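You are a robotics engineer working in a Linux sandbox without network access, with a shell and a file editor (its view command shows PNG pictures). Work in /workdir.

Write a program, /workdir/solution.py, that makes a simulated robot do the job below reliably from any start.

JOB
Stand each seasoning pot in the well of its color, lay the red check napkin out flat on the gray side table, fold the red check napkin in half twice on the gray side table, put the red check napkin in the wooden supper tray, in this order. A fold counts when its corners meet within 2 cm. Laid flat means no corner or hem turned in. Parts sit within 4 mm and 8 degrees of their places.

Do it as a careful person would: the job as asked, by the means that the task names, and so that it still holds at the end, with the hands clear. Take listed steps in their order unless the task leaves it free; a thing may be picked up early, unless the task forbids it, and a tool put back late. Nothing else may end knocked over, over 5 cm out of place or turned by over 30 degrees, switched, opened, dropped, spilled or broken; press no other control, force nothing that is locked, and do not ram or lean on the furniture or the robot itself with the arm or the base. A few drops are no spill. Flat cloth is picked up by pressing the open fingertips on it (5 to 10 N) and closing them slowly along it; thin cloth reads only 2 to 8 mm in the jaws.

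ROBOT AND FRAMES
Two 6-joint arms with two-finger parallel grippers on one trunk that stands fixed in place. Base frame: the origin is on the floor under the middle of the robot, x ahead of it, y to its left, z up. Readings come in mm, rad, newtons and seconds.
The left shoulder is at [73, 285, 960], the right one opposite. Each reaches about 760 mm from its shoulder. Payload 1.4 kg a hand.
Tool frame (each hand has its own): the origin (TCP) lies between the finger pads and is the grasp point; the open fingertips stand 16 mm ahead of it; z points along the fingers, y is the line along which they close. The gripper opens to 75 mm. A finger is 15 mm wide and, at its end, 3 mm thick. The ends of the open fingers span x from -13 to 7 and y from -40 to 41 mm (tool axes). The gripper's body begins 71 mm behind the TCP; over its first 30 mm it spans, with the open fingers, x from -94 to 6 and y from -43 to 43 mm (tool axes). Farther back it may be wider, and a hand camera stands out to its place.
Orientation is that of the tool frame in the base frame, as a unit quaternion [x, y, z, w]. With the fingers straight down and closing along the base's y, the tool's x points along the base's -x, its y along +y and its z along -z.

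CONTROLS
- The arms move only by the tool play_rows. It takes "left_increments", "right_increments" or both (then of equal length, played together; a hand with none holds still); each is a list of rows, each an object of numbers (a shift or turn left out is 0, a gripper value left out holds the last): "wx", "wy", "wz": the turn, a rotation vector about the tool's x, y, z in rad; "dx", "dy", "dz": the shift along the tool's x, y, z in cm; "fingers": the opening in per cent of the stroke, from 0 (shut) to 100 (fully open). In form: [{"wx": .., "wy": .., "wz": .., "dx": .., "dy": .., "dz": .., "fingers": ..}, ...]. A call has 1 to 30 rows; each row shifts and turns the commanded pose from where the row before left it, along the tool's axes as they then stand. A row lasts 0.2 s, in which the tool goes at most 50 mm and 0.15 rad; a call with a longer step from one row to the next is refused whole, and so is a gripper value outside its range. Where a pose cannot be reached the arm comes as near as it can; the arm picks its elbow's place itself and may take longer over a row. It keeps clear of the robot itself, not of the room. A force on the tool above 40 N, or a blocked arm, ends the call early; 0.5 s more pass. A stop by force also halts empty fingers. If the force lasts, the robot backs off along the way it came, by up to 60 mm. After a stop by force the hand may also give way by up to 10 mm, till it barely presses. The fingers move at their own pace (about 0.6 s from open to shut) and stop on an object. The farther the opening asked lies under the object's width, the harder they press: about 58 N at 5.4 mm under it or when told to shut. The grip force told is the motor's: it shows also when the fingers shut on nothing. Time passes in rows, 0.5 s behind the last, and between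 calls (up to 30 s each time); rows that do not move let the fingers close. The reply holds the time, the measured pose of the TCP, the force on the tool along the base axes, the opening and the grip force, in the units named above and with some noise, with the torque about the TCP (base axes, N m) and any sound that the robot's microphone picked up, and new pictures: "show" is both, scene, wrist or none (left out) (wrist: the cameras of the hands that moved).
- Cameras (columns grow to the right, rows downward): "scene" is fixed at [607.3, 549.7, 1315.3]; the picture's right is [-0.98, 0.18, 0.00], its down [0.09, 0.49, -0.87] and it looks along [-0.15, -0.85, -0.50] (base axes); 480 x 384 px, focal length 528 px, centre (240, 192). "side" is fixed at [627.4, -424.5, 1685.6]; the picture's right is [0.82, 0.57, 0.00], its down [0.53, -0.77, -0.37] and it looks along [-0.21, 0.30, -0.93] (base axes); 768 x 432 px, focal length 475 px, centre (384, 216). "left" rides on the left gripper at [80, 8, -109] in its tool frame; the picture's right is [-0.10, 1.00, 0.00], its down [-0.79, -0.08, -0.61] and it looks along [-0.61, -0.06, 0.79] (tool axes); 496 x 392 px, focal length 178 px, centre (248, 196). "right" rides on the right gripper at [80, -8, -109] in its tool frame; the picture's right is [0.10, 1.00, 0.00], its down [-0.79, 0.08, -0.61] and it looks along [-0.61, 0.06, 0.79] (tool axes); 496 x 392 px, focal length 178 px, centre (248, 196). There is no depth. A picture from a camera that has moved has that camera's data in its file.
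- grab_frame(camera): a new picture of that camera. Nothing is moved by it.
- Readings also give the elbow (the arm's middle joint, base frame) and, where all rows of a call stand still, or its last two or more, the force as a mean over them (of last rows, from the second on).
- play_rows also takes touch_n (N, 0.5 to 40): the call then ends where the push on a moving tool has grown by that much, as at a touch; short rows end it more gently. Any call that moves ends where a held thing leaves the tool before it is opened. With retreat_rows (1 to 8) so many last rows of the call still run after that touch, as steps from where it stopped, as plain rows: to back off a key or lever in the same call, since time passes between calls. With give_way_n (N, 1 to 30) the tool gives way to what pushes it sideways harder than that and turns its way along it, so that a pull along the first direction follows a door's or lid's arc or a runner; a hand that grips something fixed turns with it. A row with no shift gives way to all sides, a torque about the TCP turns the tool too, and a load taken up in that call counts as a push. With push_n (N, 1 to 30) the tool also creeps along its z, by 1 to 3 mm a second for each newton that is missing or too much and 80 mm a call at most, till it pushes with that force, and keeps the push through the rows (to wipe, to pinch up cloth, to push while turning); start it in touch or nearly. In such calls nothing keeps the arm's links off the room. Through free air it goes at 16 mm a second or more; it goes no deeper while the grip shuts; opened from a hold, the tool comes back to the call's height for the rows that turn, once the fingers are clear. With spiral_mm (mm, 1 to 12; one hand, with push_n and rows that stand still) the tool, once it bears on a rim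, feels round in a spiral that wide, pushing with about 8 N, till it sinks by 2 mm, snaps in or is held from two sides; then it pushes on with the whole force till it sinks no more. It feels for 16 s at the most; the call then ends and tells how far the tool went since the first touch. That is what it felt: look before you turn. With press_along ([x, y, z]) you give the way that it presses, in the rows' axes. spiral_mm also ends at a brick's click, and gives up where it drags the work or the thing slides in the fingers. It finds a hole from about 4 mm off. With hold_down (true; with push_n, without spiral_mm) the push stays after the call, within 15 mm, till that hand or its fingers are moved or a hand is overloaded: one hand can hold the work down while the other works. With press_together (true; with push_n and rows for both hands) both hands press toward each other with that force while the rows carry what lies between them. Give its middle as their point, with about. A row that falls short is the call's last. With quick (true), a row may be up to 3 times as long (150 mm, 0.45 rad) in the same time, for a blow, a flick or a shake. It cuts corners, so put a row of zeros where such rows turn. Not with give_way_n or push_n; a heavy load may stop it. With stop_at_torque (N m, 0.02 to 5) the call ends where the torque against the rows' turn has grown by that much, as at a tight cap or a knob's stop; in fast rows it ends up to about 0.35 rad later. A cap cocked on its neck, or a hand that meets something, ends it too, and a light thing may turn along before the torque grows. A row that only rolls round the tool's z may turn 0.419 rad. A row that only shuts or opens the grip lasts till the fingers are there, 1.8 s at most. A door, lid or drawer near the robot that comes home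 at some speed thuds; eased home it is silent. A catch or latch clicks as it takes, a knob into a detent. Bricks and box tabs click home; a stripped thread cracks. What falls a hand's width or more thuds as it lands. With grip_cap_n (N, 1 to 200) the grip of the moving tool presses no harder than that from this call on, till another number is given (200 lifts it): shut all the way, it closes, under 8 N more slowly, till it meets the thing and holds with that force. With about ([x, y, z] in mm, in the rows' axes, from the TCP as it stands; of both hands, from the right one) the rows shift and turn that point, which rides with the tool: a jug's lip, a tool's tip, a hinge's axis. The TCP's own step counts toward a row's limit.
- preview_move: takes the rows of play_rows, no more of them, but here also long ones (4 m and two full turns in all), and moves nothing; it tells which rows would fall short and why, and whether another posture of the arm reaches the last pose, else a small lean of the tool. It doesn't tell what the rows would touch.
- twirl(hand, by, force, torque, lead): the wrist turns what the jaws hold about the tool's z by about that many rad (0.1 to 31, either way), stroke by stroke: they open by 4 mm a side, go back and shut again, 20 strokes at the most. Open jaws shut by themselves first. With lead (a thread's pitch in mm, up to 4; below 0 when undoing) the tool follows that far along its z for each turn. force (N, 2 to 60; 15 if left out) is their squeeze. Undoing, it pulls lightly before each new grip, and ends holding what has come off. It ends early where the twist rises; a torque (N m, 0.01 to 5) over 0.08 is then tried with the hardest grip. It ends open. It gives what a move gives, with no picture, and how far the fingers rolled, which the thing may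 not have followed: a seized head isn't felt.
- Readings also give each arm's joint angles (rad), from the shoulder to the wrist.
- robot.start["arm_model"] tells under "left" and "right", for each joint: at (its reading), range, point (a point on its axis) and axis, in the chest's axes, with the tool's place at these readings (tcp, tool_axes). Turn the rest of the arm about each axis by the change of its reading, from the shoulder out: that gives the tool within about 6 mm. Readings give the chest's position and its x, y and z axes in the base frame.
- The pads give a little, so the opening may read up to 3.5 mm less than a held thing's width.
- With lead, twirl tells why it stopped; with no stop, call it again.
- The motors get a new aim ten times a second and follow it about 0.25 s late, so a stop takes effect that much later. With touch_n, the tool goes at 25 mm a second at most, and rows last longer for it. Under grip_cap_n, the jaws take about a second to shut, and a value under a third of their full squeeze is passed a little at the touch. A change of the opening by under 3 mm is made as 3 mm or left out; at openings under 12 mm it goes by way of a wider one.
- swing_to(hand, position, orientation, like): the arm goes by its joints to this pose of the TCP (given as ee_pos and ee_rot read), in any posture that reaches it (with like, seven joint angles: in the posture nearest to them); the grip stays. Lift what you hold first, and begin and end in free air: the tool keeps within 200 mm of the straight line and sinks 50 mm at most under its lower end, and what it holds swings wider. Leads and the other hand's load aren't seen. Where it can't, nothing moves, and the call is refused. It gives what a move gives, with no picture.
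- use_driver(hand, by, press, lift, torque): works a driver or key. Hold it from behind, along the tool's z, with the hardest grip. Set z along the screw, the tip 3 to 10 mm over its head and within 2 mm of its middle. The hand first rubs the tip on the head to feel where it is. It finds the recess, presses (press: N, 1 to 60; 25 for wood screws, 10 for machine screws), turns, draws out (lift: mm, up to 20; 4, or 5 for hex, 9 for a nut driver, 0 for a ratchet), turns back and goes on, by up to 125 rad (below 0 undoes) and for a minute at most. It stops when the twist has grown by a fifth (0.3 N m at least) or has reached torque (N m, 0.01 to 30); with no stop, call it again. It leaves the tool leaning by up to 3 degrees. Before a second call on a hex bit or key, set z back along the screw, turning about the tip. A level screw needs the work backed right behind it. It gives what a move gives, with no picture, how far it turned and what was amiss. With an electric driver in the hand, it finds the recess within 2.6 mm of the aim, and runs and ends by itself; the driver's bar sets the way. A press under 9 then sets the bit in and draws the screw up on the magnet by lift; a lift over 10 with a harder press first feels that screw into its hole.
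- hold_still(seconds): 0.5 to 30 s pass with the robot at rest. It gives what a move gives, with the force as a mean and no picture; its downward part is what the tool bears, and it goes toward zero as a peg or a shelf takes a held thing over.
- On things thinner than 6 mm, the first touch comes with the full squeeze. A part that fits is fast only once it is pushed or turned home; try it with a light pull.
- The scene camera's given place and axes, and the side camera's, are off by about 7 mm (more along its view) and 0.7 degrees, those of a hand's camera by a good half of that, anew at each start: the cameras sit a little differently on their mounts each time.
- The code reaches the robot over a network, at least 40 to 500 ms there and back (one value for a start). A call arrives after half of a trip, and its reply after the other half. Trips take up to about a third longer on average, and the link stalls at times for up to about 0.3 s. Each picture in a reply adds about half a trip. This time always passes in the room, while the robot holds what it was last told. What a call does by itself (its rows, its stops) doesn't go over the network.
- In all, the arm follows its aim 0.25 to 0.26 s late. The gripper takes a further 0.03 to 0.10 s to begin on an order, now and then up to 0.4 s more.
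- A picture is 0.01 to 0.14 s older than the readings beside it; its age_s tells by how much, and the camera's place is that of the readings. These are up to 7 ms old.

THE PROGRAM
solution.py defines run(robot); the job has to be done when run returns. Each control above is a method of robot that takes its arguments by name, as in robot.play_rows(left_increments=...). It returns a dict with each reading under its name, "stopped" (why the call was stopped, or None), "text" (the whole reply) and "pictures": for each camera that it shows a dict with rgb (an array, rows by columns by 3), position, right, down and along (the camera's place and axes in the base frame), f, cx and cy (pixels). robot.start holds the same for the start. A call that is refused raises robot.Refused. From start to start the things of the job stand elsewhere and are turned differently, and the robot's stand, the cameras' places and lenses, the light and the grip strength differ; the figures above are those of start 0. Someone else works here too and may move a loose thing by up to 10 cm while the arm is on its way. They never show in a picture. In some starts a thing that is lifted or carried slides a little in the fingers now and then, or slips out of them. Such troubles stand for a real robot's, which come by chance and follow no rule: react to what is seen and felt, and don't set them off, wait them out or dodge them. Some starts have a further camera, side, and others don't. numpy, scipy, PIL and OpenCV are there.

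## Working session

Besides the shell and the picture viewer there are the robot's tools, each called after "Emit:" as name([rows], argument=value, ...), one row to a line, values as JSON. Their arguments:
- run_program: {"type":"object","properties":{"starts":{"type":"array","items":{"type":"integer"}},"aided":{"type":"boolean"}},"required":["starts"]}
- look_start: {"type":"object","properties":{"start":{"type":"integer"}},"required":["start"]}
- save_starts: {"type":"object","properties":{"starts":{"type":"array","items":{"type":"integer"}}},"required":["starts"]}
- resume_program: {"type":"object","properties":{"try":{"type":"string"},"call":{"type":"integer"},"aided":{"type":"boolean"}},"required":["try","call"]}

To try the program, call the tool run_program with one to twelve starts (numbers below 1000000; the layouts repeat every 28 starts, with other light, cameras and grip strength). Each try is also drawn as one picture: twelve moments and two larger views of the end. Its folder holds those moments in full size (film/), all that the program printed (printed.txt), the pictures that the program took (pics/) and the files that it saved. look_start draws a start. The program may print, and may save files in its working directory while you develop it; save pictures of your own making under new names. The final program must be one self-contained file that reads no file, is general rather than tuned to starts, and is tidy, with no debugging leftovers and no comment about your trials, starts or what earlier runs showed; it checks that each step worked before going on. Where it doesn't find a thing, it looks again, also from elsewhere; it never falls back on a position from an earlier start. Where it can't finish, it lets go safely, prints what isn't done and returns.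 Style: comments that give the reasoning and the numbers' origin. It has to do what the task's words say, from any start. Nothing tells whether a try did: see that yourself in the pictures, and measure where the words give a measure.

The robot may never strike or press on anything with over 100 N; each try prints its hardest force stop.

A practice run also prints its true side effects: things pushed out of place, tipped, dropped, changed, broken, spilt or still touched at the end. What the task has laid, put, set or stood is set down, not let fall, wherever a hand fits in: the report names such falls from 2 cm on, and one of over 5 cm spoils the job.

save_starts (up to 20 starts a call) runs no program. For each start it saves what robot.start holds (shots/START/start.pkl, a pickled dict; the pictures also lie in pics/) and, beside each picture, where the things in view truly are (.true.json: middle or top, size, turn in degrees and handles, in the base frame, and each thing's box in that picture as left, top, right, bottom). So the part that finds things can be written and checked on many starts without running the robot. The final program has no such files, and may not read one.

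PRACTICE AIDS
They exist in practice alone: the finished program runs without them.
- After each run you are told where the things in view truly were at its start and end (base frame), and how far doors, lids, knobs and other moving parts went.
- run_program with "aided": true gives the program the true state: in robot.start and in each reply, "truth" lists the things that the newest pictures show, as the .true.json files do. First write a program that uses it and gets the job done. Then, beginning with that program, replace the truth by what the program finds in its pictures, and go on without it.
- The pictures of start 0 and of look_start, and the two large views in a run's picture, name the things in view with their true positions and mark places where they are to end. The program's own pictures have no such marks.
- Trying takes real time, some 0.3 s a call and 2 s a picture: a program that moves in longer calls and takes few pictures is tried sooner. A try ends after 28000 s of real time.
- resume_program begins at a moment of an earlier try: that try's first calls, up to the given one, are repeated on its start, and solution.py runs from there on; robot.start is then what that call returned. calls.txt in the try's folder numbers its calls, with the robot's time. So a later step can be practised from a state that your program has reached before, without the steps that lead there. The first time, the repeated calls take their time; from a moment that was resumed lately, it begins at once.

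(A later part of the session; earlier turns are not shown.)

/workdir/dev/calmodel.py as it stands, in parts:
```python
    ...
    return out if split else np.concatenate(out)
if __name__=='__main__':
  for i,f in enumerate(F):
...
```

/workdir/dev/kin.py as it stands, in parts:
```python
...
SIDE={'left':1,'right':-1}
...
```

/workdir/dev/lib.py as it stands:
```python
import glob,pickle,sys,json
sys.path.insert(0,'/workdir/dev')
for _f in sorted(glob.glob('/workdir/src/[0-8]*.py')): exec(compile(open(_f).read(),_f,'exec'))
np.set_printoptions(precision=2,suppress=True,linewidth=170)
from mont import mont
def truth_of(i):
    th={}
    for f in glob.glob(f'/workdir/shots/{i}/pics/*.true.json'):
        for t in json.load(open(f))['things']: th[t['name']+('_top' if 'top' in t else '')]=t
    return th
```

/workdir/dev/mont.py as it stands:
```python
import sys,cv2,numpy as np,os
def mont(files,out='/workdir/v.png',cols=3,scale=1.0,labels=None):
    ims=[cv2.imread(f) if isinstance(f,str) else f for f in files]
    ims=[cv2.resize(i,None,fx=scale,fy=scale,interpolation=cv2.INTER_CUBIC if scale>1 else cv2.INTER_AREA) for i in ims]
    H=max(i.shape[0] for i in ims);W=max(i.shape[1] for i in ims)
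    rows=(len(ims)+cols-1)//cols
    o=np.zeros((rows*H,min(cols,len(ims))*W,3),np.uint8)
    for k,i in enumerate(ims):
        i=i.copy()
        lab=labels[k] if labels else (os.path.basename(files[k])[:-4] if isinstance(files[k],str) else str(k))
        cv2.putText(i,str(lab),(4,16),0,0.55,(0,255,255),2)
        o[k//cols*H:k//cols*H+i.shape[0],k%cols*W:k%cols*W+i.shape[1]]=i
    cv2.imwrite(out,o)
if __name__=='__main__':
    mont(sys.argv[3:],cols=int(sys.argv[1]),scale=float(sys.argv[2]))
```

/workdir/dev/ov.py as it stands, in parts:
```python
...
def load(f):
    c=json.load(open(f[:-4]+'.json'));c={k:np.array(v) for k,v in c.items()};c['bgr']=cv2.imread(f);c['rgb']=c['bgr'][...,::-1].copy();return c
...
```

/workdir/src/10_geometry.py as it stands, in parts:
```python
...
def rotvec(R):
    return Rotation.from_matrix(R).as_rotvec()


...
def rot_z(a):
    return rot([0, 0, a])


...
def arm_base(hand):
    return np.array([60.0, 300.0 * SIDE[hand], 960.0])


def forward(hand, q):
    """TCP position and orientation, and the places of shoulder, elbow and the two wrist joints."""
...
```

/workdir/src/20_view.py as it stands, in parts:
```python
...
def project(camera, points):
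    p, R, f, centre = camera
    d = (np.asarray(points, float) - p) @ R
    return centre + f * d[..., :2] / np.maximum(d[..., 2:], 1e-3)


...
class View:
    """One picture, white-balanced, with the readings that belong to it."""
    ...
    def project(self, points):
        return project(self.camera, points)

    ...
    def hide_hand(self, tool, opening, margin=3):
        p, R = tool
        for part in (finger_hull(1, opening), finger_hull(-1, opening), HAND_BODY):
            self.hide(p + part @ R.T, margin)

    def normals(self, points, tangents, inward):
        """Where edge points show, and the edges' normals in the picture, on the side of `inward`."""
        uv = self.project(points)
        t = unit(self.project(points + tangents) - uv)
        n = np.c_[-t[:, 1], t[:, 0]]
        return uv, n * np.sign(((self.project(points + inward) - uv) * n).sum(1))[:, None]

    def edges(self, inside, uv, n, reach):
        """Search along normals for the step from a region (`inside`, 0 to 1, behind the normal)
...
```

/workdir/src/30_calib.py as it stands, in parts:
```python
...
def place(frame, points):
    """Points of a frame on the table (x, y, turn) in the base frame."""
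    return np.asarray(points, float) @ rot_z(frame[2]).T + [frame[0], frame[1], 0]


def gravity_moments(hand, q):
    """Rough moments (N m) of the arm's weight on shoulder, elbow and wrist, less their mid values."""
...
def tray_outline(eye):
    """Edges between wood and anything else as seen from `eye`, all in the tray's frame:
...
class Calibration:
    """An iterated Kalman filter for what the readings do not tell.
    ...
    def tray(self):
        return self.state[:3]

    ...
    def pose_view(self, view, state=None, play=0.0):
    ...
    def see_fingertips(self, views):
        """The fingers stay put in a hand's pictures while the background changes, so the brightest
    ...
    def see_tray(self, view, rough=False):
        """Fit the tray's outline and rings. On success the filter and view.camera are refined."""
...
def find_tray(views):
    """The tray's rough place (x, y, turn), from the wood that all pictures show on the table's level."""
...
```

```bash
cd /workdir; python3 dev/mont.py 2 1.0 start0/pics/000_scene.png start0/pics/000_side.png start0/pics/000_left.png start0/pics/000_right.png; cat runs/003_start0/printed.txt | head -40; cat runs/004_start10/printed.txt | head -40
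```

```text
dict_keys(['stopped', 'text', 't', 'left_ee_pos', 'left_ee_rot', 'left_ft_force', 'left_moment', 'left_gripper_width', 'left_grasp_force', 'left_joint angles', 'left_elbow', 'right_ee_pos', 'right_ee_rot', 'right_ft_force', 'right_moment', 'right_gripper_width', 'right_grasp_force', 'right_joint angles', 'right_elbow', 'chest position', 'chest axes', 'truth', 'pictures', 'arm_model'])
s 0.0 [ 300.9 -256.  1009. ] [ 0.2 -0.1  0. ] [-0.3, 0.2, 0.4] None 0.0
zero 0.8 [ 300.9 -256.1 1009.1] [ 0.2 -0.1  0. ] [-0.5, 0.3, -1.5] None 0.5
zero 1.7 [ 300.9 -256.1 1009.1] [ 0.2 -0.1  0. ] [-0.3, -0.6, -0.7] None 1.1
zero 2.6 [ 300.9 -256.1 1009.1] [ 0.2 -0.1  0. ] [-0.7, 0.4, 0.0] None 1.6
zero 3.5 [ 300.9 -256.1 1009.1] [ 0.2 -0.1  0. ] [-0.1, -0.8, -0.6] None 2.1
t: 3.5
left_ee_pos: [273.4, 3.3, 957.5]
left_ee_rot: [0.001, 1.0, -0.001, 0.002]
left_ft_force: [-0.4, 0.7, 1.3]
left_mean force: [-0.17, 0.05, -0.29]
left_moment: [-0.01, 0.02, 0.03]
left_gripper_width: 75.0
left_grasp_force: 0.0
left_joint angles: [0.857, 0.471, 0.0, 1.328, 1.339, 1.573, 0.855]
left_elbow: [152.0, 194.0, 1195.0]
right_ee_pos: [300.9, -256.1, 1009.1]
right_ee_rot: [0.0, 1.0, 0.002, 0.001]
right_ft_force: [-0.1, -0.8, -0.6]
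right_mean force: [-0.48, 0.25, 0.19]
right_moment: [-0.02, 0.0, 0.02]
right_gripper_width: 75.0
right_grasp_force: 0.2
right_joint angles: [0.15, 0.063, 0.0, 1.646, 1.429, 1.567, 0.15]
right_elbow: [96.1, -294.1, 1223.0]
right joints allow a turn about the tool's z of: [1.92, -2.269]
chest position: [0.0, -0.1, 960.2]
chest axes: [[1.0, 0.0, 0.0], [0.0, 1.0, 0.0], [0.0, 0.0, 1.0]]
dict_keys(['stopped', 'text', 't', 'left_ee_pos', 'left_ee_rot', 'left_ft_force', 'left_mean force', 'left_moment', 'left_gripper_width', 'left_grasp_force', 'left_joint angles', 'left_elbow', 'right_ee_pos', 'right_ee_rot', 'right_ft_force', 'right_mean force', 'right_moment', 'right_gripper_width', 'right_grasp_force', 'right_joint angles', 'right_elbow', "right joints allow a turn about the tool's z of", 'chest position', 'chest axes', 'truth', 'pictures'])
+x20 4.4 [ 321.5 -257.  1008.7] [ 0.3 -0.3  0. ] [-3.8, -0.6, -1.0] None 2.7
+x20 5.3 [ 340.8 -257.3 1008.4] [ 0.3 -0.3  0. ] [-3.5, -0.4, -1.4] None 3.1
+x20 6.2 [ 360.7 -256.1 1008.5] [ 0.2 -0.3 -0.1] [-3.3, -0.1, -1.7] None 3.8
-x20 7.1 [ 341.2 -256.5 1008.2] [0.2 0.  0.1] [2.9, 0.0, 0.5] None 4.4
-x20 8.0 [ 320.1 -257.  1009.8] [0.2 0.1 0.1] [3.5, 0.0, 1.6] None 5.0
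-x20 8.9 [ 299.6 -256.4 1010. ] [0.2 0.1 0.1] [3.4, -0.4, 0.5] None 5.4
-z2 9.8 [ 299.5 -256.  1007.9] [0.2 0.1 0.1] [1.3, -0.3, 0.7] None 5.8
-z2 10.7 [ 300.4 -256.  1006.8] [0.2 0.  0.1] [0.2, 0.2, 1.1] None 6.2
-z2 11.6 [ 301.  -256.4 1004.3] [ 0.2 -0.1  0. ] [-1.3, 1.0, 0.4] None 6.7
-z2 12.4 [ 300.7 -255.7 1001.7] [ 0.2 -0.1  0.1] [1.3, 0.1, 0.0] None 7.1
+z2 13.3 [ 300.5 -256.1 1002.7] [ 0.2 -0.1  0. ] [-0.4, -0.9, -0.6] None 7.5
   NAP [[459.0, -115.0, 741.0], [514.0, -184.0, 741.0], [575.0, -143.0, 741.0], [492.0, 26.0, 741.0]] 0.24 785.0 {'centre': [516.0, -100.0, 756.0]}
go t=3.0 real=2 | l [249.8, 248.6, 1001.4] F=[2.1, -0.8, 1.4] w=75.1 g=0.0 
go t=5.9 real=3 | r [516.1, -99.7, 880.7] F=[-5.5, -3.2, -0.9] w=75.1 g=0.0 
go t=7.6 real=4 | r [517.6, -101.3, 799.9] F=[1.0, 0.5, 1.6] w=75.1 g=0.0 
go t=11.0 real=9 | r [516.4, -97.5, 754.5] F=[2.1, 0.6, 0.4] w=75.1 g=0.0 stopped in row 11 (right hand): the force on the tool changed by as much as was asked; the commanded pose now lies on the row's line, as far along as the tool got
     ["stopped in row 11 (right hand): the force on the tool changed by as much as was asked; the commanded pose now lies on the row's line, as far along as the tool got"]
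close t=19.8 real=27 | r [517.4, -97.2, 755.7] F=[-0.2, -0.8, 2.0] w=4.3 g=59.1 
   NAP [[460.0, -116.0, 742.0], [544.0, -169.0, 741.0], [548.0, -128.0, 742.0], [499.0, 14.0, 741.0]] 0.2 795.0 {'centre': [524.0, -97.0, 755.0]}
go t=23.0 real=36 | r [513.5, -100.7, 846.9] F=[3.0, 1.8, -1.5] w=4.3 g=59.0 
   NAP [[438.0, -97.0, 797.0], [511.0, -168.0, 756.0], [541.0, -121.0, 808.0], [529.0, -63.0, 743.0]] 0.15 885.0 {'centre': [515.0, -99.0, 819.0]}
go t=26.4 real=44 | r [515.9, -99.8, 950.1] F=[-6.1, -2.2, -2.9] w=4.3 g=59.2 
   NAP [[438.0, -100.0, 901.0], [512.0, -168.0, 859.0], [544.0, -120.0, 912.0], [531.0, -61.0, 848.0]] 0.15 989.0 {'centre': [517.0, -98.0, 923.0]}
go t=29.6 real=51 | r [515.8, -99.1, 1049.6] F=[-0.5, -0.6, -1.7] w=4.3 g=59.1 
   NAP [[457.0, -112.0, 976.0], [512.0, -150.0, 942.0], [548.0, -106.0, 1022.0], [540.0, -42.0, 970.0]] 0.14 1100.0 {'centre': [519.0, -91.0, 1027.0]}
go t=33.0 real=59 | r [514.9, -102.9, 1144.7] F=[0.9, 1.0, 0.5] w=4.3 g=59.7 
   NAP [[455.0, -117.0, 1076.0], [510.0, -153.0, 1041.0], [545.0, -108.0, 1121.0], [536.0, -45.0, 1070.0]] 0.13 1200.0 {'centre': [517.0, -94.0, 1127.0]}
go t=35.5 real=66 | r [514.8, -103.1, 1150.8] F=[-2.0, 0.4, -1.5] w=4.3 g=58.5 
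     ["right hand out of reach, approached as far as the arm can: row 1 (row 1: the arm can't take that pose from this posture; short by 18.0 mm and 0.0 rad)"]
   NAP [[456.0, -117.0, 1078.0], [511.0, -153.0, 1043.0], [545.0, -109.0, 1123.0], [536.0, -46.0, 1072.0]] 0.13 1202.0 {'centre': [517.0, -94.0, 1129.0]}
   NAP [[456.0, -117.0, 1078.0], [511.0, -154.0, 1043.0], [545.0, -109.0, 1123.0], [537.0, -46.0, 1072.0]] 0.13 1202.0 {'centre': [517.0, -94.0, 1129.0]}
```

View /workdir/v.png

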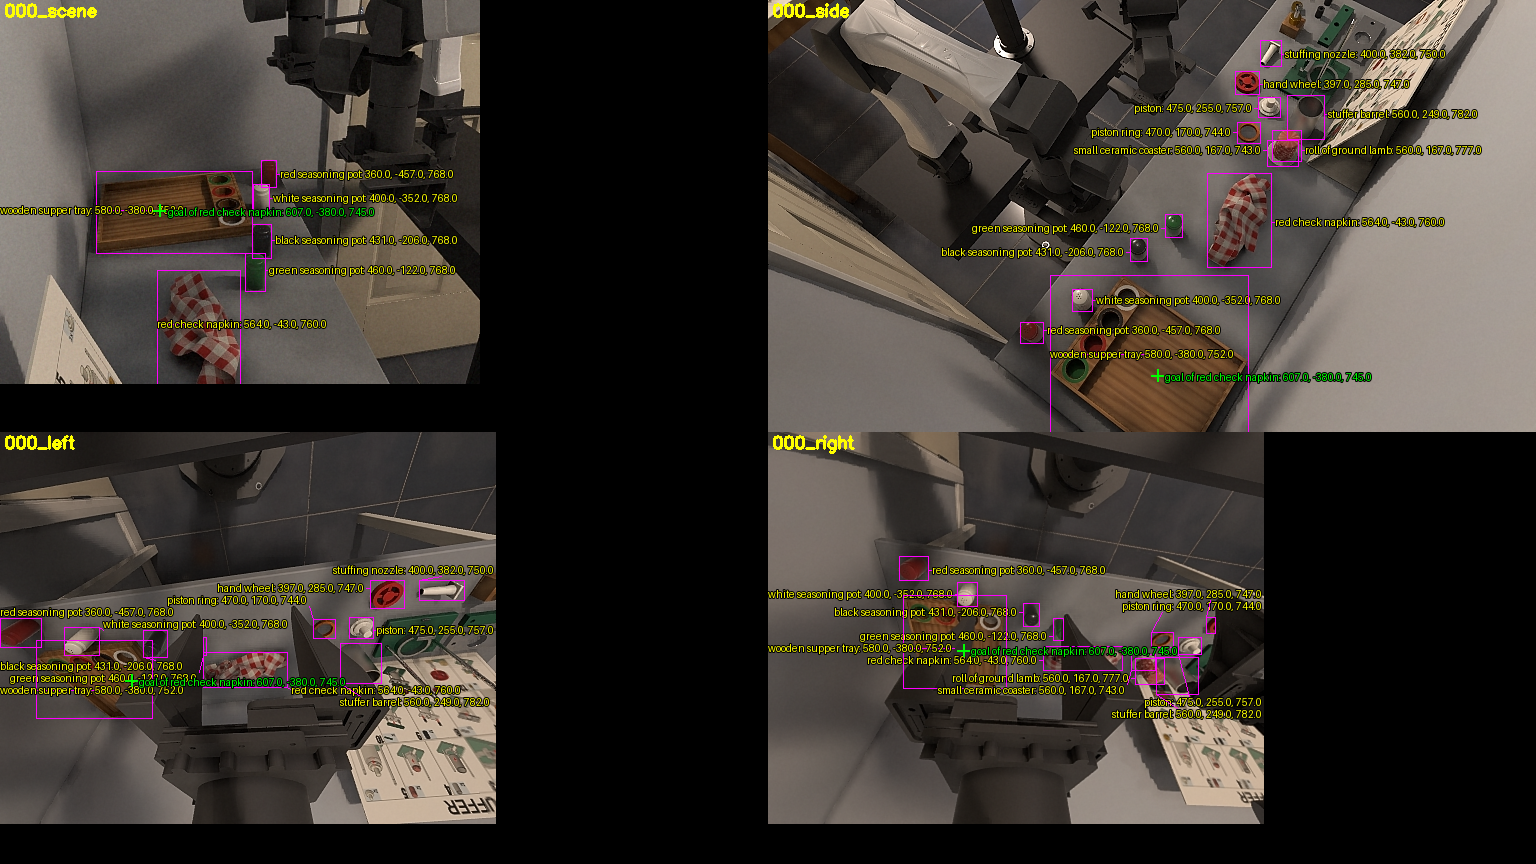

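```bash
cd /workdir; cat dev/t2.py; python3 dev/t.py | tail -24
```

```text
from lib import *
from scipy.optimize import least_squares
# batch analysis with the tray at its true place
OBS=[]
for st in (1,4,7,9):
    s=pickle.load(open(f'/workdir/shots/{st}/start.pkl','rb'));D=pickle.load(open(f'/workdir/runs/005_start{st}/cal.pkl','rb'))
    C=Calibration(np.r_[D['tray'],0.],list(s['pictures']));C.cov[:3,:3]*=1e-6
    for h in ('right','left'):
        W=[View(h,e['pic'],{h+'_joint angles':e['q'],h+'_ee_pos':e['p'],h+'_ee_rot':e['rot'],h+'_gripper_width':75}) for e in D['log'] if e['h']==h]
        C.see_fingertips(W[:6]);n=0;C.PLAY=Calibration.PLAY*2
        for v in W:
            C.pose_view(v);v.hide_hand(v.tool,75);ok=C.see_tray(v,n<2);n+=ok
        x=C.state[C.slots[h]];print(st,h,np.degrees(x[:12]),x[12:15],x[15]*100)
        prev=None
        for v in W:
            s0,c0=C.state.copy(),C.cov.copy()
            if C.see_tray(v) and h=='right':
                qt=inverse(h,*v.tool);OBS.append((st,v.joints,qt-v.joints,gravity_moments(h,v.joints),np.sign(v.joints-prev) if prev is not None else 0*qt))
                pts,t,o=tray_outline(v.camera[0]-at(C.tray,0));uv,nn=v.normals(place(C.tray,pts),t,o);e,f=v.edges(v.wood,uv,nn,2);r=((e-uv)*nn).sum(1)
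                OBS[-1]+=([np.median(r[a:b][f[a:b]]) if f[a:b].sum()>5 else np.nan for a,b in ((0,28),(28,56),(56,84),(84,112),(112,136),(136,160),(160,184),(184,208))],)
            C.state,C.cov=s0,c0;prev=v.joints
print('edge bias',np.nanmean([o[5] for o in OBS],0),np.nanstd([o[5] for o in OBS],0))
import matplotlib;matplotlib.use('Agg');import matplotlib.pyplot as plt
fig,ax=plt.subplots(4,6,figsize=(18,10))
for i,st in enumerate((1,4,7,9)):
    O=[o for o in OBS if o[0]==st]
    for j in range(6): ax[i,j].scatter([o[1][j] for o in O],[np.degrees(o[2][j]) for o in O],c=[o[4][j] for o in O],cmap='coolwarm')
plt.tight_layout();plt.savefig('/workdir/v.png',dpi=80)
32 [-4.  4.  0.] [-12.   4.   0.] | 33 [-10.  -4.   0.] [-10.  -4.   0.]
34 [8. 2. 0.] [16.  2.  0.] | 35 [-2. -2.  0.] [-2. -2.  0.]
36 [-4. 12.  0.] [-12.  12.   0.] | 37 [14.  8.  0.] [ 6. 16.  0.]
38 [-2. -2.  0.] [-10. -10.   0.] | 39 [6. 4. 0.] [6. 4. 0.]
scene True (206, 208, 182, 0.2, 0) side True (160, 208, 139, 0.22, 0) [-2.7  -8.21 -0.  ]
right +(151,0.39,1) +(173,0.26,4) +(169,0.27,3) +(154,0.24,1) +(153,0.31,1) +(159,0.32,3) +(134,0.42,1) +(140,0.5,0) +(175,0.24,2) +(151,0.4,1) +(175,0.3,0) +(151,0.37,1) +(183,0.21,1) +(164,0.25,0) +(167,0.31,0) +(172,0.26,1)
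    [-0.58 -0.23  0.23  1.01 -1.5  -1.37 -0.01  0.06  0.18  0.04  0.02 -0.04] [ 5.97 -2.12 -6.07] -1.3389103192775829 [-2.84  0.57 -0.  ] 1.0
left -(70,0.66,2) -(55,0.76,1) +(116,0.51,3) +(76,0.39,3) +(100,0.46,2) +(65,0.27,1) +(124,0.42,1) +(162,0.39,1) +(114,0.28,1) +(71,0.31,0) +(127,0.35,1) +(140,0.34,1)
    [-0.76 -0.24  0.97  2.08  1.2   3.82 -0.    0.02  0.14 -0.   -0.47  0.05] [-6.55  1.65 12.73] -0.648461109607485 [-3.14  0.06 -0.  ] 1.9
scene True (207, 208, 178, 0.21, 1) side True (205, 207, 182, 0.16, 0) [ 0.91 -0.74 -0.  ]
right +(159,0.29,4) +(179,0.41,2) +(162,0.38,4) +(154,0.44,2) +(155,0.35,0) +(170,0.38,2) +(154,0.34,1) +(141,0.48,1) +(180,0.26,0) +(117,0.51,1) +(146,0.39,1) +(151,0.43,1) +(156,0.38,1) +(168,0.42,1) +(165,0.32,0) +(186,0.35,0)
    [ 0.27 -0.35 -0.08 -2.73  1.32  1.99 -0.    0.07  0.2  -0.26 -0.32  0.18] [-4.18 -4.34 -0.64] -1.2559344906714704 [13.49 -1.03 -0.  ] 1.0
left +(142,0.4,9) +(103,0.52,2) +(166,0.36,4) +(153,0.39,1) +(68,0.49,1) +(85,0.34,3) +(91,0.38,0) +(68,0.43,1) +(79,0.39,1) +(95,0.35,2) +(77,0.32,1) +(139,0.35,1)
    [-1.98  0.66  0.25  2.79 -1.31  4.92  0.01  0.02  0.08  0.35  0.28 -0.06] [ 2.5  -1.28 -4.82] -0.9291419306452939 [11.86  1.9   0.01] 1.7
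scene True (202, 208, 166, 0.24, 0) side True (208, 208, 182, 0.24, 1) [ 1.78  1.02 -0.  ]
right +(138,0.38,2) +(180,0.27,2) +(174,0.25,1) +(171,0.32,0) +(137,0.37,1) +(174,0.31,1) +(164,0.31,0) +(188,0.24,0) +(169,0.25,0) +(166,0.38,1) +(147,0.41,0) +(146,0.4,1) +(177,0.23,2) +(164,0.38,1) +(137,0.29,1) +(157,0.22,0)
    [ 0.   -0.64  0.54 -1.56 -0.94 -1.56 -0.02  0.05  0.13 -0.18 -0.22 -0.26] [-3.59 -1.97  7.02] -0.7207816690737062 [6.68 0.8  0.  ] 1.0
left +(101,0.23,1) +(95,0.27,1) +(95,0.39,1) +(137,0.34,0) +(82,0.23,1) +(91,0.22,0) +(57,0.16,0) +(171,0.35,2) +(169,0.36,0) +(150,0.4,0) +(156,0.36,1) +(145,0.42,1)
    [ 0.28  0.04  0.52 -1.2   1.88 -0.96  0.03  0.03  0.05  0.18 -0.03 -0.  ] [1.47 1.57 4.64] -0.9104311420394896 [6.95 0.23 0.  ] 1.7
scene True (208, 208, 177, 0.24, 1) side True (197, 197, 177, 0.18, 1) [ 3.18  0.74 -0.  ]
right +(156,0.36,6) +(135,0.29,1) +(170,0.3,3) +(171,0.34,4) +(155,0.29,5) +(139,0.42,5) +(173,0.29,1) +(116,0.29,1) +(162,0.32,1) +(130,0.21,1) +(144,0.42,2) +(163,0.27,1) +(155,0.23,2) +(131,0.46,2) +(156,0.39,1) +(162,0.24,1)
    [ 0.44  0.19  0.52  4.04  1.1   0.76 -0.05  0.11  0.26 -0.1  -0.61 -0.17] [ 1.31 -4.07 -2.26] -1.3157365409486734 [-16.49  -2.68  -0.01] 1.0
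left +(89,0.58,11) +(73,0.66,6) +(111,0.39,2) +(87,0.6,7) +(90,0.53,2) +(99,0.36,1) +(160,0.47,2) +(139,0.36,0) +(123,0.48,1) +(149,0.41,0) +(146,0.35,0) +(113,0.46,1)
    [ 2.19 -2.04  2.07 -3.81 -1.19 -1.78  0.06 -0.02 -0.13  0.07 -0.73  0.07] [-3.06 -3.93  6.09] -1.5044458376752228 [-16.89 -14.05  -0.03] 1.7
```

```bash
cd /workdir; cat > dev/t3.py <<'EOF'
from lib import *
import sys
def run(gamma,bias_ring,bias_out,play=1.0,verbose=True):
    View.edges=lambda self,*a: E(self,*a)
    def E(self,inside,uv,n,reach):
        im=self.image
        if gamma!=1: self.image=(im/128)**gamma*128
        e,f=E0(self,inside,uv,n,reach);self.image=im
        b=np.r_[np.full(112,bias_ring),np.full(len(uv)-112,bias_out)]
        return e+b[:,None]*n,f
    res=[];B=[]
    for st in (1,4,7,9):
        s=pickle.load(open(f'/workdir/shots/{st}/start.pkl','rb'));D=pickle.load(open(f'/workdir/runs/005_start{st}/cal.pkl','rb'))
        V=[View(n,p,s) for n,p in s['pictures'].items()]
        C=Calibration(find_tray(V),list(s['pictures']));C.PLAY=Calibration.PLAY*play
        for v in V:
            if v.name not in SIDE: C.see_tray(v,True)
        o=[C.tray[:2]-D['tray']];med=[];fs=[]
        for h in ('right','left'):
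            W=[View(h,e['pic'],{h+'_joint angles':e['q'],h+'_ee_pos':e['p'],h+'_ee_rot':e['rot'],h+'_gripper_width':75}) for e in D['log'] if e['h']==h]
            C.see_fingertips(W[:6]);n=0
            for v in W:
                C.pose_view(v);v.hide_hand(v.tool,75);v.stats=None
                ok=C.see_tray(v,n<2);n+=ok
                if ok and h=='right':
                    med.append(v.stats[3])
                    pts,t,oo=tray_outline(v.camera[0]-at(C.tray,0));uv,nn=v.normals(place(C.tray,pts),t,oo);e,f=v.edges(v.wood,uv,nn,2);r=((e-uv)*nn).sum(1)
                    B.append([np.median(r[a:b][f[a:b]]) if f[a:b].sum()>5 else np.nan for a,b in ((0,28),(28,56),(56,84),(84,112),(112,136),(136,160),(160,184),(184,208))])
            o.append(C.tray[:2]-D['tray']);fs.append(C.state[C.slots[h]][15]*100)
        res.append(np.r_[np.ravel(o),fs,np.mean(med)])
    print(gamma,bias_ring,bias_out,play);print(np.array(res));print('bias',np.nanmean(B,0))
E0=View.edges
if __name__=='__main__':
    run(1,0,0);run(2.2,0,0);run(1,.2,.35);run(2.2,0.15,0.15);run(1,.2,.35,2.)
EOF
python3 dev/t3.py
```

```text
1 0 0 1.0
[[ -2.7   -8.21  -2.84   0.57  -3.14   0.06  -1.34  -0.65   0.32]
 [  0.91  -0.74  13.49  -1.03  11.86   1.9   -1.26  -0.93   0.38]
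 [  1.78   1.02   6.68   0.8    6.95   0.23  -0.72  -0.91   0.31]
 [  3.18   0.74 -16.49  -2.68 -16.89 -14.05  -1.32  -1.5    0.32]]
bias [-0.14 -0.19 -0.12 -0.62 -0.26 -0.34 -0.38 -0.52]
2.2 0 0 1.0
[[ -3.59  -9.37  -4.29   0.37  -4.67   0.54  -1.31  -0.72   0.37]
 [  0.76  -0.33  13.05  -0.36  11.45   2.03  -1.34  -1.05   0.4 ]
 [  2.03   1.1    6.25   1.17   6.53   0.56  -0.77  -0.92   0.34]
 [  2.49   2.05 -17.39  -2.4  -17.9  -14.    -1.5   -1.5    0.35]]
bias [-0.27 -0.34 -0.21 -0.52 -0.41 -0.42 -0.24 -0.39]
1 0.2 0.35 1.0
[[ -4.26  -4.1   -3.3    1.43  -3.6    1.2   -0.74  -0.23   0.3 ]
 [  0.27   0.7   12.83  -0.92  11.29   3.03  -0.65  -0.43   0.26]
 [  1.72   2.61   5.57   0.6    5.9    0.32  -0.17  -0.31   0.26]
 [  2.4    2.86 -17.32  -2.32 -17.84 -13.31  -0.83  -1.06   0.33]]
bias [ 0.08  0.04  0.11 -0.39  0.   -0.24 -0.13 -0.22]
2.2 0.15 0.15 1.0
[[ -4.59  -7.54  -4.93   0.73  -5.25   0.85  -1.01  -0.5    0.29]
 [  0.69  -0.02  12.96  -0.54  11.43   2.43  -0.96  -0.79   0.3 ]
 [  1.53   2.16   6.37   1.18   6.66   0.74  -0.41  -0.63   0.25]
 [  1.92   2.99 -17.82  -2.4  -18.37 -13.77  -1.15  -1.3    0.3 ]]
bias [-0.11 -0.18 -0.06 -0.36 -0.29 -0.36 -0.13 -0.27]
1 0.2 0.35 2.0
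[[ -4.26  -4.1   -3.2    1.03  -3.54   0.19  -0.53  -0.08   0.29]
 [  0.27   0.7   13.23  -1.12  11.02   1.94  -0.52  -0.39   0.25]
 [  1.72   2.61   6.26   0.96   6.69   0.68  -0.11  -0.15   0.26]
 [  2.4    2.86 -15.37  -2.29 -13.88 -12.39  -0.61  -0.87   0.32]]
bias [ 0.07  0.03  0.11 -0.4   0.01 -0.19 -0.13 -0.25]
```

```bash
cd /workdir; cat > dev/t4.py <<'EOF'
from lib import *
from scipy.optimize import least_squares
OUT={}
for st in (1,4,7,9):
    s=pickle.load(open(f'/workdir/shots/{st}/start.pkl','rb'));D=pickle.load(open(f'/workdir/runs/005_start{st}/cal.pkl','rb'))
    C=Calibration(np.r_[D['tray'],0.],list(s['pictures']));T=np.r_[D['tray'],0.]
    for h in ('right','left'):
        W=[View(h,e['pic'],{h+'_joint angles':e['q'],h+'_ee_pos':e['p'],h+'_ee_rot':e['rot'],h+'_gripper_width':75}) for e in D['log'] if e['h']==h]
        C.see_fingertips(W[:6]);n=0;obs=[]
        for v in W:
            C.pose_view(v);v.hide_hand(v.tool,75);ok=C.see_tray(v,n<2);n+=ok
        for v in W:
            s0,c0=C.state.copy(),C.cov.copy()
            if C.see_tray(v):
                pts,t,o=tray_outline(v.camera[0]-at(C.tray,0));uv,nn=v.normals(place(C.tray,pts),t@rot_z(C.tray[2]).T,o@rot_z(C.tray[2]).T);e,f=v.edges(v.wood,uv,nn,2)
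                e=e+np.r_[np.full(84,.15),np.full(28,.6),np.full(96,.45)][:,None]*nn
                obs.append(dict(q=v.joints,read=v.read,told=v.told,P=place(T,pts)[f],e=e[f],n=nn[f]))
            C.state,C.cov=s0,c0
        bright=np.max([v.image.mean(2) for v in W],axis=0);view=W[0]
        tips = np.array([[5.8, y, 15.5] for y in (-39.0, 39.0)]);found=[]
        for u, v in project(view.told, view.read[0] + tips @ view.read[1].T).astype(int):
            patch = cv2.resize(bright[v - 16:v + 24, u - 20:u + 20], None, fx=4, fy=4)
            dark = patch < (np.percentile(patch[-30:], 15) + np.median(patch[:30])) / 2
            _, labels, stats, _ = cv2.connectedComponentsWithStats(dark.astype(np.uint8))
            rows, cols = np.nonzero(labels == 1 + stats[1:, 4].argmax())
            found.append([u - 20 + (cols[rows < rows.min() + 6].mean() + 0.5) / 4, v - 16 + rows.min() / 4])
        OUT[st,h]=dict(obs=obs,tips=np.array(found))
pickle.dump(OUT,open('dev/obs.pkl','wb'))
EOF
python3 dev/t4.py
cat > dev/t5.py <<'EOF'
from lib import *
from scipy.optimize import least_squares
O=pickle.load(open('dev/obs.pkl','rb'))
tips = np.array([[5.8, y, 15.5] for y in (-39.0, 39.0)])
# x: 6 joint, 3 sag, 3 camrot, 3 camshift, f, 3 toolrot, 3 toolshift, 3 baseshift, 3 baserot
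def model(h,o,x):
    q=o['q'];e=x[:6]+np.r_[0,x[6:9]*gravity_moments(h,q),0,0]
    p0,R0,_=forward(h,q);p1,R1,_=forward(h,q+e)
    tp,tR=o['read'][0]+p1-p0,R1@R0.T@o['read'][1]
    tp,tR=tp+tR@x[19:22],tR@rot(x[16:19])
    b=arm_base(h);tp,tR=b+rot(x[25:28])@(tp-b)+x[22:25],rot(x[25:28])@tR
    p,R,f,c=o['told'];rp,rR=o['read']
    return (tp,tR),(tp+tR@(rR.T@(p-rp)+x[12:15]),tR@rot(x[9:12])@rR.T@R,f*(1+x[15]),c)
base=[0.05]*6+[0.002,0.003,0.006]+[0.007]*3+[4]*3+[1e-4]
VAR={'joint':base+[1e-6]*12,'+toolrot':base+[.06]*3+[1e-6]*9,'+toolshift':base+[1e-6]*3+[15]*3+[1e-6]*6,'+baseshift':base+[1e-6]*6+[15]*3+[1e-6]*3,'all':base+[.06]*3+[15]*6+[.02]*3}
for (st,h),D in O.items():
  if h=='left' and st in (1,7): continue
  for name,sp in VAR.items():
    sp=np.array(sp)
    def res(y):
        x=y*sp;r=[]
        for o in D['obs']:
            t,c=model(h,o,x);r.append(((project(c,o['P'])-o['e'])*o['n']).sum(1))
        r=np.concatenate(r);r=np.sign(r)*np.sqrt(2*(np.sqrt(1+r*r)-1))
        return np.r_[r/3,(project(c,t[0]+tips@t[1].T)-D['tips']).ravel()/.5,y]
    s=least_squares(res,np.zeros(28),max_nfev=25);x=s.x*sp
    print(st,h,name.ljust(10),'cost %.0f'%s.cost,'q',np.degrees(x[:6]).round(1),'sag',np.degrees(x[6:9]),'cam',x[12:15].round(0),'tr',np.degrees(x[16:19]).round(1),'ts',x[19:22].round(0),'bs',x[22:25].round(0),np.degrees(x[25:28]).round(1))
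  E=np.array([np.r_[model(h,o,x)[0][0]-o['read'][0],np.degrees(rotvec(o['read'][1].T@model(h,o,x)[0][1]))] for o in D['obs']]);print('   TCP err',E.mean(0),E.std(0))
EOF
python3 dev/t5.py
```

```text
1 right joint      cost 102 q [-0.7  0.7 -1.3  1.6 -1.4 -1.4] sag [-0.09  0.16  0.19] cam [ 8. -2. -9.] tr [-0.  0.  0.] ts [-0.  0.  0.] bs [-0. -0. -0.] [-0. -0. -0.]
1 right +toolrot   cost 100 q [-0.6  0.8 -1.4  1.7 -1.3 -2.7] sag [-0.09  0.14  0.22] cam [ 8. -2. -9.] tr [-0.2  0.2  1.6] ts [-0.  0.  0.] bs [-0. -0.  0.] [-0. -0.  0.]
1 right +toolshift cost 95 q [-0.6  1.  -1.6  1.8 -1.4 -1. ] sag [-0.11  0.13  0.17] cam [ 6. -2. -6.] tr [-0.  0. -0.] ts [ 2. -2. -3.] bs [ 0. -0. -0.] [ 0. -0.  0.]
1 right +baseshift cost 80 q [-0.4 -0.5 -0.4  2.1 -1.6 -1.1] sag [0.02 0.01 0.37] cam [  9.  -2. -10.] tr [-0.  0.  0.] ts [ 0.  0. -0.] bs [ 6. -3. -6.] [ 0. -0. -0.]
1 right all        cost 68 q [-0.3  0.7 -0.9  2.2 -1.6 -0.1] sag [-0.   -0.03  0.2 ] cam [ 6. -1. -6.] tr [-0.2  0.1 -0.9] ts [ 2. -2. -6.] bs [ 4. -3. -9.] [ 0.  -0.9 -0.1]
   TCP err [-3.83 -3.01  1.39 -0.87  1.52 -0.79] [1.36 1.51 2.38 0.81 0.33 0.29]
4 right joint      cost 126 q [ 0.4 -2.4  3.3 -3.6  1.5  2. ] sag [ 0.22  0.21 -0.04] cam [-3. -3. -5.] tr [-0.  0.  0.] ts [-0.  0. -0.] bs [-0.  0.  0.] [0. 0. 0.]
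4 right +toolrot   cost 123 q [ 0.6 -2.4  3.3 -3.6  1.6  0.5] sag [0.22 0.19 0.01] cam [-2. -3. -4.] tr [-0.5  0.5  1.6] ts [-0. -0.  0.] bs [-0.  0.  0.] [ 0.  0. -0.]
4 right +toolshift cost 95 q [ 0.1 -1.5  1.7 -2.6  1.1  1.9] sag [0.15 0.13 0.27] cam [-3. -3.  0.] tr [-0. -0.  0.] ts [ 7. -1. -3.] bs [ 0.  0. -0.] [ 0.  0. -0.]
4 right +baseshift cost 83 q [ 0.6 -1.3  0.9 -2.7  1.7  2.1] sag [0.09 0.16 0.06] cam [-3. -3. -4.] tr [-0.  0.  0.] ts [-0. -0.  0.] bs [-9.  0. -4.] [ 0. -0.  0.]
4 right all        cost 65 q [ 0.4  0.3 -0.3 -2.2  1.5  0.7] sag [0.03 0.09 0.03] cam [-5. -3. -1.] tr [-0.3 -0.5  1.4] ts [ 4.  0. -6.] bs [-10.  -1.  -4.] [ 0.2 -0.6  0. ]
   TCP err [-4.25  1.26  4.24 -0.12 -3.24  2.13] [1.31 3.12 1.22 1.32 0.38 0.45]
4 left joint      cost 60 q [-1.6  0.5  1.3  2.4 -2.3  5.1] sag [ 0.03 -0.   -0.22] cam [ 3. -0. -7.] tr [ 0.  0. -0.] ts [0. 0. 0.] bs [0. 0. 0.] [ 0. -0.  0.]
4 left +toolrot   cost 54 q [-1.3  0.6  1.1  2.6 -2.2  0. ] sag [ 0.02  0.02 -0.21] cam [ 4. -1. -6.] tr [ 0.6  0.3 -5.3] ts [-0. -0. -0.] bs [ 0.  0. -0.] [ 0. -0.  0.]
4 left +toolshift cost 55 q [-1.3  0.8  0.7  2.9 -2.1  5.5] sag [ 0.01  0.02 -0.2 ] cam [ 3.  0. -6.] tr [ 0.  0. -0.] ts [ 2.  4. -1.] bs [ 0. -0.  0.] [ 0. -0. -0.]
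4 left +baseshift cost 52 q [-0.3  0.5  0.5  3.1 -2.5  5.7] sag [ 0.01  0.02 -0.11] cam [ 3. -1. -7.] tr [ 0.  0. -0.] ts [-0. -0. -0.] bs [12. 12. -5.] [ 0. -0. -0.]
4 left all        cost 42 q [-0.6  1.6 -0.1  3.2 -2.5  2.3] sag [-0.03  0.01 -0.07] cam [ 3. -1. -5.] tr [ 0.6  0.2 -3.5] ts [3. 1. 1.] bs [4. 6. 4.] [ 0.6 -1.   0.1]
   TCP err [ -7.84  15.2  -10.21   2.09   3.76  -6.39] [1.   1.63 2.47 1.48 0.78 0.99]
7 right joint      cost 80 q [-0.2 -1.1  1.7 -1.9 -0.9 -1.7] sag [ 0.04  0.21 -0.08] cam [-2. -2.  4.] tr [-0.  0. -0.] ts [-0.  0.  0.] bs [-0.  0.  0.] [0. 0. 0.]
7 right +toolrot   cost 80 q [-0.2 -1.1  1.7 -1.9 -0.9 -1.5] sag [ 0.04  0.2  -0.08] cam [-2. -1.  4.] tr [-0.3  0.  -0.3] ts [0. 0. 0.] bs [ 0. -0. -0.] [ 0.  0. -0.]
7 right +toolshift cost 71 q [-0.3 -0.7  1.  -1.5 -1.  -1.8] sag [ 0.02  0.16 -0.03] cam [-3. -2.  7.] tr [-0. -0. -0.] ts [ 3. -0. -3.] bs [0. 0. 0.] [0. 0. 0.]
7 right +baseshift cost 65 q [-0.2 -0.9  0.4 -1.  -0.9 -1.7] sag [ 0.   -0.04  0.23] cam [-2. -2.  4.] tr [-0.  0. -0.] ts [-0.  0. -0.] bs [-4.  1. -4.] [ 0. -0. -0.]
7 right all        cost 57 q [-0.2 -0.2 -0.  -0.9 -0.9 -1.2] sag [-0.01 -0.05  0.13] cam [-4. -1.  6.] tr [-0.3 -0.3 -0.7] ts [ 2. -0. -4.] bs [-5. -0. -5.] [ 0.2 -0.4 -0. ]
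   TCP err [-3.97  0.81  1.94 -1.59 -1.17 -1.5 ] [0.84 1.8  0.8  0.46 0.58 0.34]
9 right joint      cost 213 q [ 1.9  2.3 -3.7  5.9  1.7  1.6] sag [-0.28  0.07  1.02] cam [ 1. -3. -1.] tr [ 0. -0.  0.] ts [-0.  0. -0.] bs [-0. -0. -0.] [ 0. -0.  0.]
9 right +toolrot   cost 210 q [ 1.9  2.4 -3.8  5.9  1.7  1.4] sag [-0.29  0.09  0.97] cam [-1. -3. -2.] tr [ 0.2 -0.9  0.2] ts [-0. -0.  0.] bs [-0. -0. -0.] [ 0. -0.  0.]
9 right +toolshift cost 201 q [ 2.1  1.5 -2.8  5.3  2.   1.7] sag [-0.23  0.14  1.17] cam [ 2. -3. -4.] tr [ 0. -0. -0.] ts [-4.  1.  6.] bs [ 0. -0. -0.] [ 0. -0.  0.]
9 right +baseshift cost 76 q [ 0.6 -0.8  0.6  5.1  1.5  0.7] sag [0.08 0.05 0.55] cam [ 4. -4. -6.] tr [-0. -0.  0.] ts [ 0. -0. -0.] bs [22.  3. -9.] [ 0. -0. -0.]
9 right all        cost 61 q [0.6 0.4 0.2 5.1 1.5 0.2] sag [ 0.06 -0.    0.25] cam [ 1. -3. -5.] tr [ 0.1 -0.3  0.5] ts [ 1.  0. -5.] bs [ 19.   0. -12.] [ 0.5 -1.1  0.1]
   TCP err [-3.44  3.89 -3.11  1.36  3.45 -0.17] [1.24 5.32 4.12 2.1  1.01 0.86]
9 left joint      cost 66 q [ 1.1 -2.9  4.1 -6.  -1.1 -1.9] sag [0.18 0.01 0.13] cam [-3. -3.  3.] tr [ 0. -0.  0.] ts [-0.  0.  0.] bs [ 0. -0.  0.] [0. 0. 0.]
9 left +toolrot   cost 66 q [ 1.1 -2.8  4.1 -6.  -1.1 -1.6] sag [0.18 0.01 0.13] cam [-3. -3.  3.] tr [-0.  -0.2  0.3] ts [ 0. -0. -0.] bs [-0.  0. -0.] [ 0.  0. -0.]
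9 left +toolshift cost 60 q [ 1.1 -1.9  2.6 -5.  -1.  -1.7] sag [ 0.13 -0.06  0.  ] cam [-3. -3.  5.] tr [-0. -0.  0.] ts [ 3. -0. -6.] bs [-0.  0.  0.] [-0.  0. -0.]
9 left +baseshift cost 52 q [ 0.2  0.7 -1.3 -4.6 -1.2 -2.2] sag [0.01 0.1  0.43] cam [-4. -3.  4.] tr [ 0. -0.  0.] ts [0. 0. 0.] bs [-18.   8.  -2.] [0. 0. 0.]
9 left all        cost 50 q [ 0.3 -0.2 -1.  -4.1 -1.1 -0.9] sag [0.03 0.07 0.32] cam [-4. -3.  5.] tr [-0.  -0.2  1.3] ts [-0.  0. -4.] bs [-15.   6.  -5.] [ 0.3  0.4 -0. ]
   TCP err [ -9.45 -10.73   6.8    1.92  -4.22   2.29] [2.08 1.29 2.64 1.43 0.57 0.95]
```

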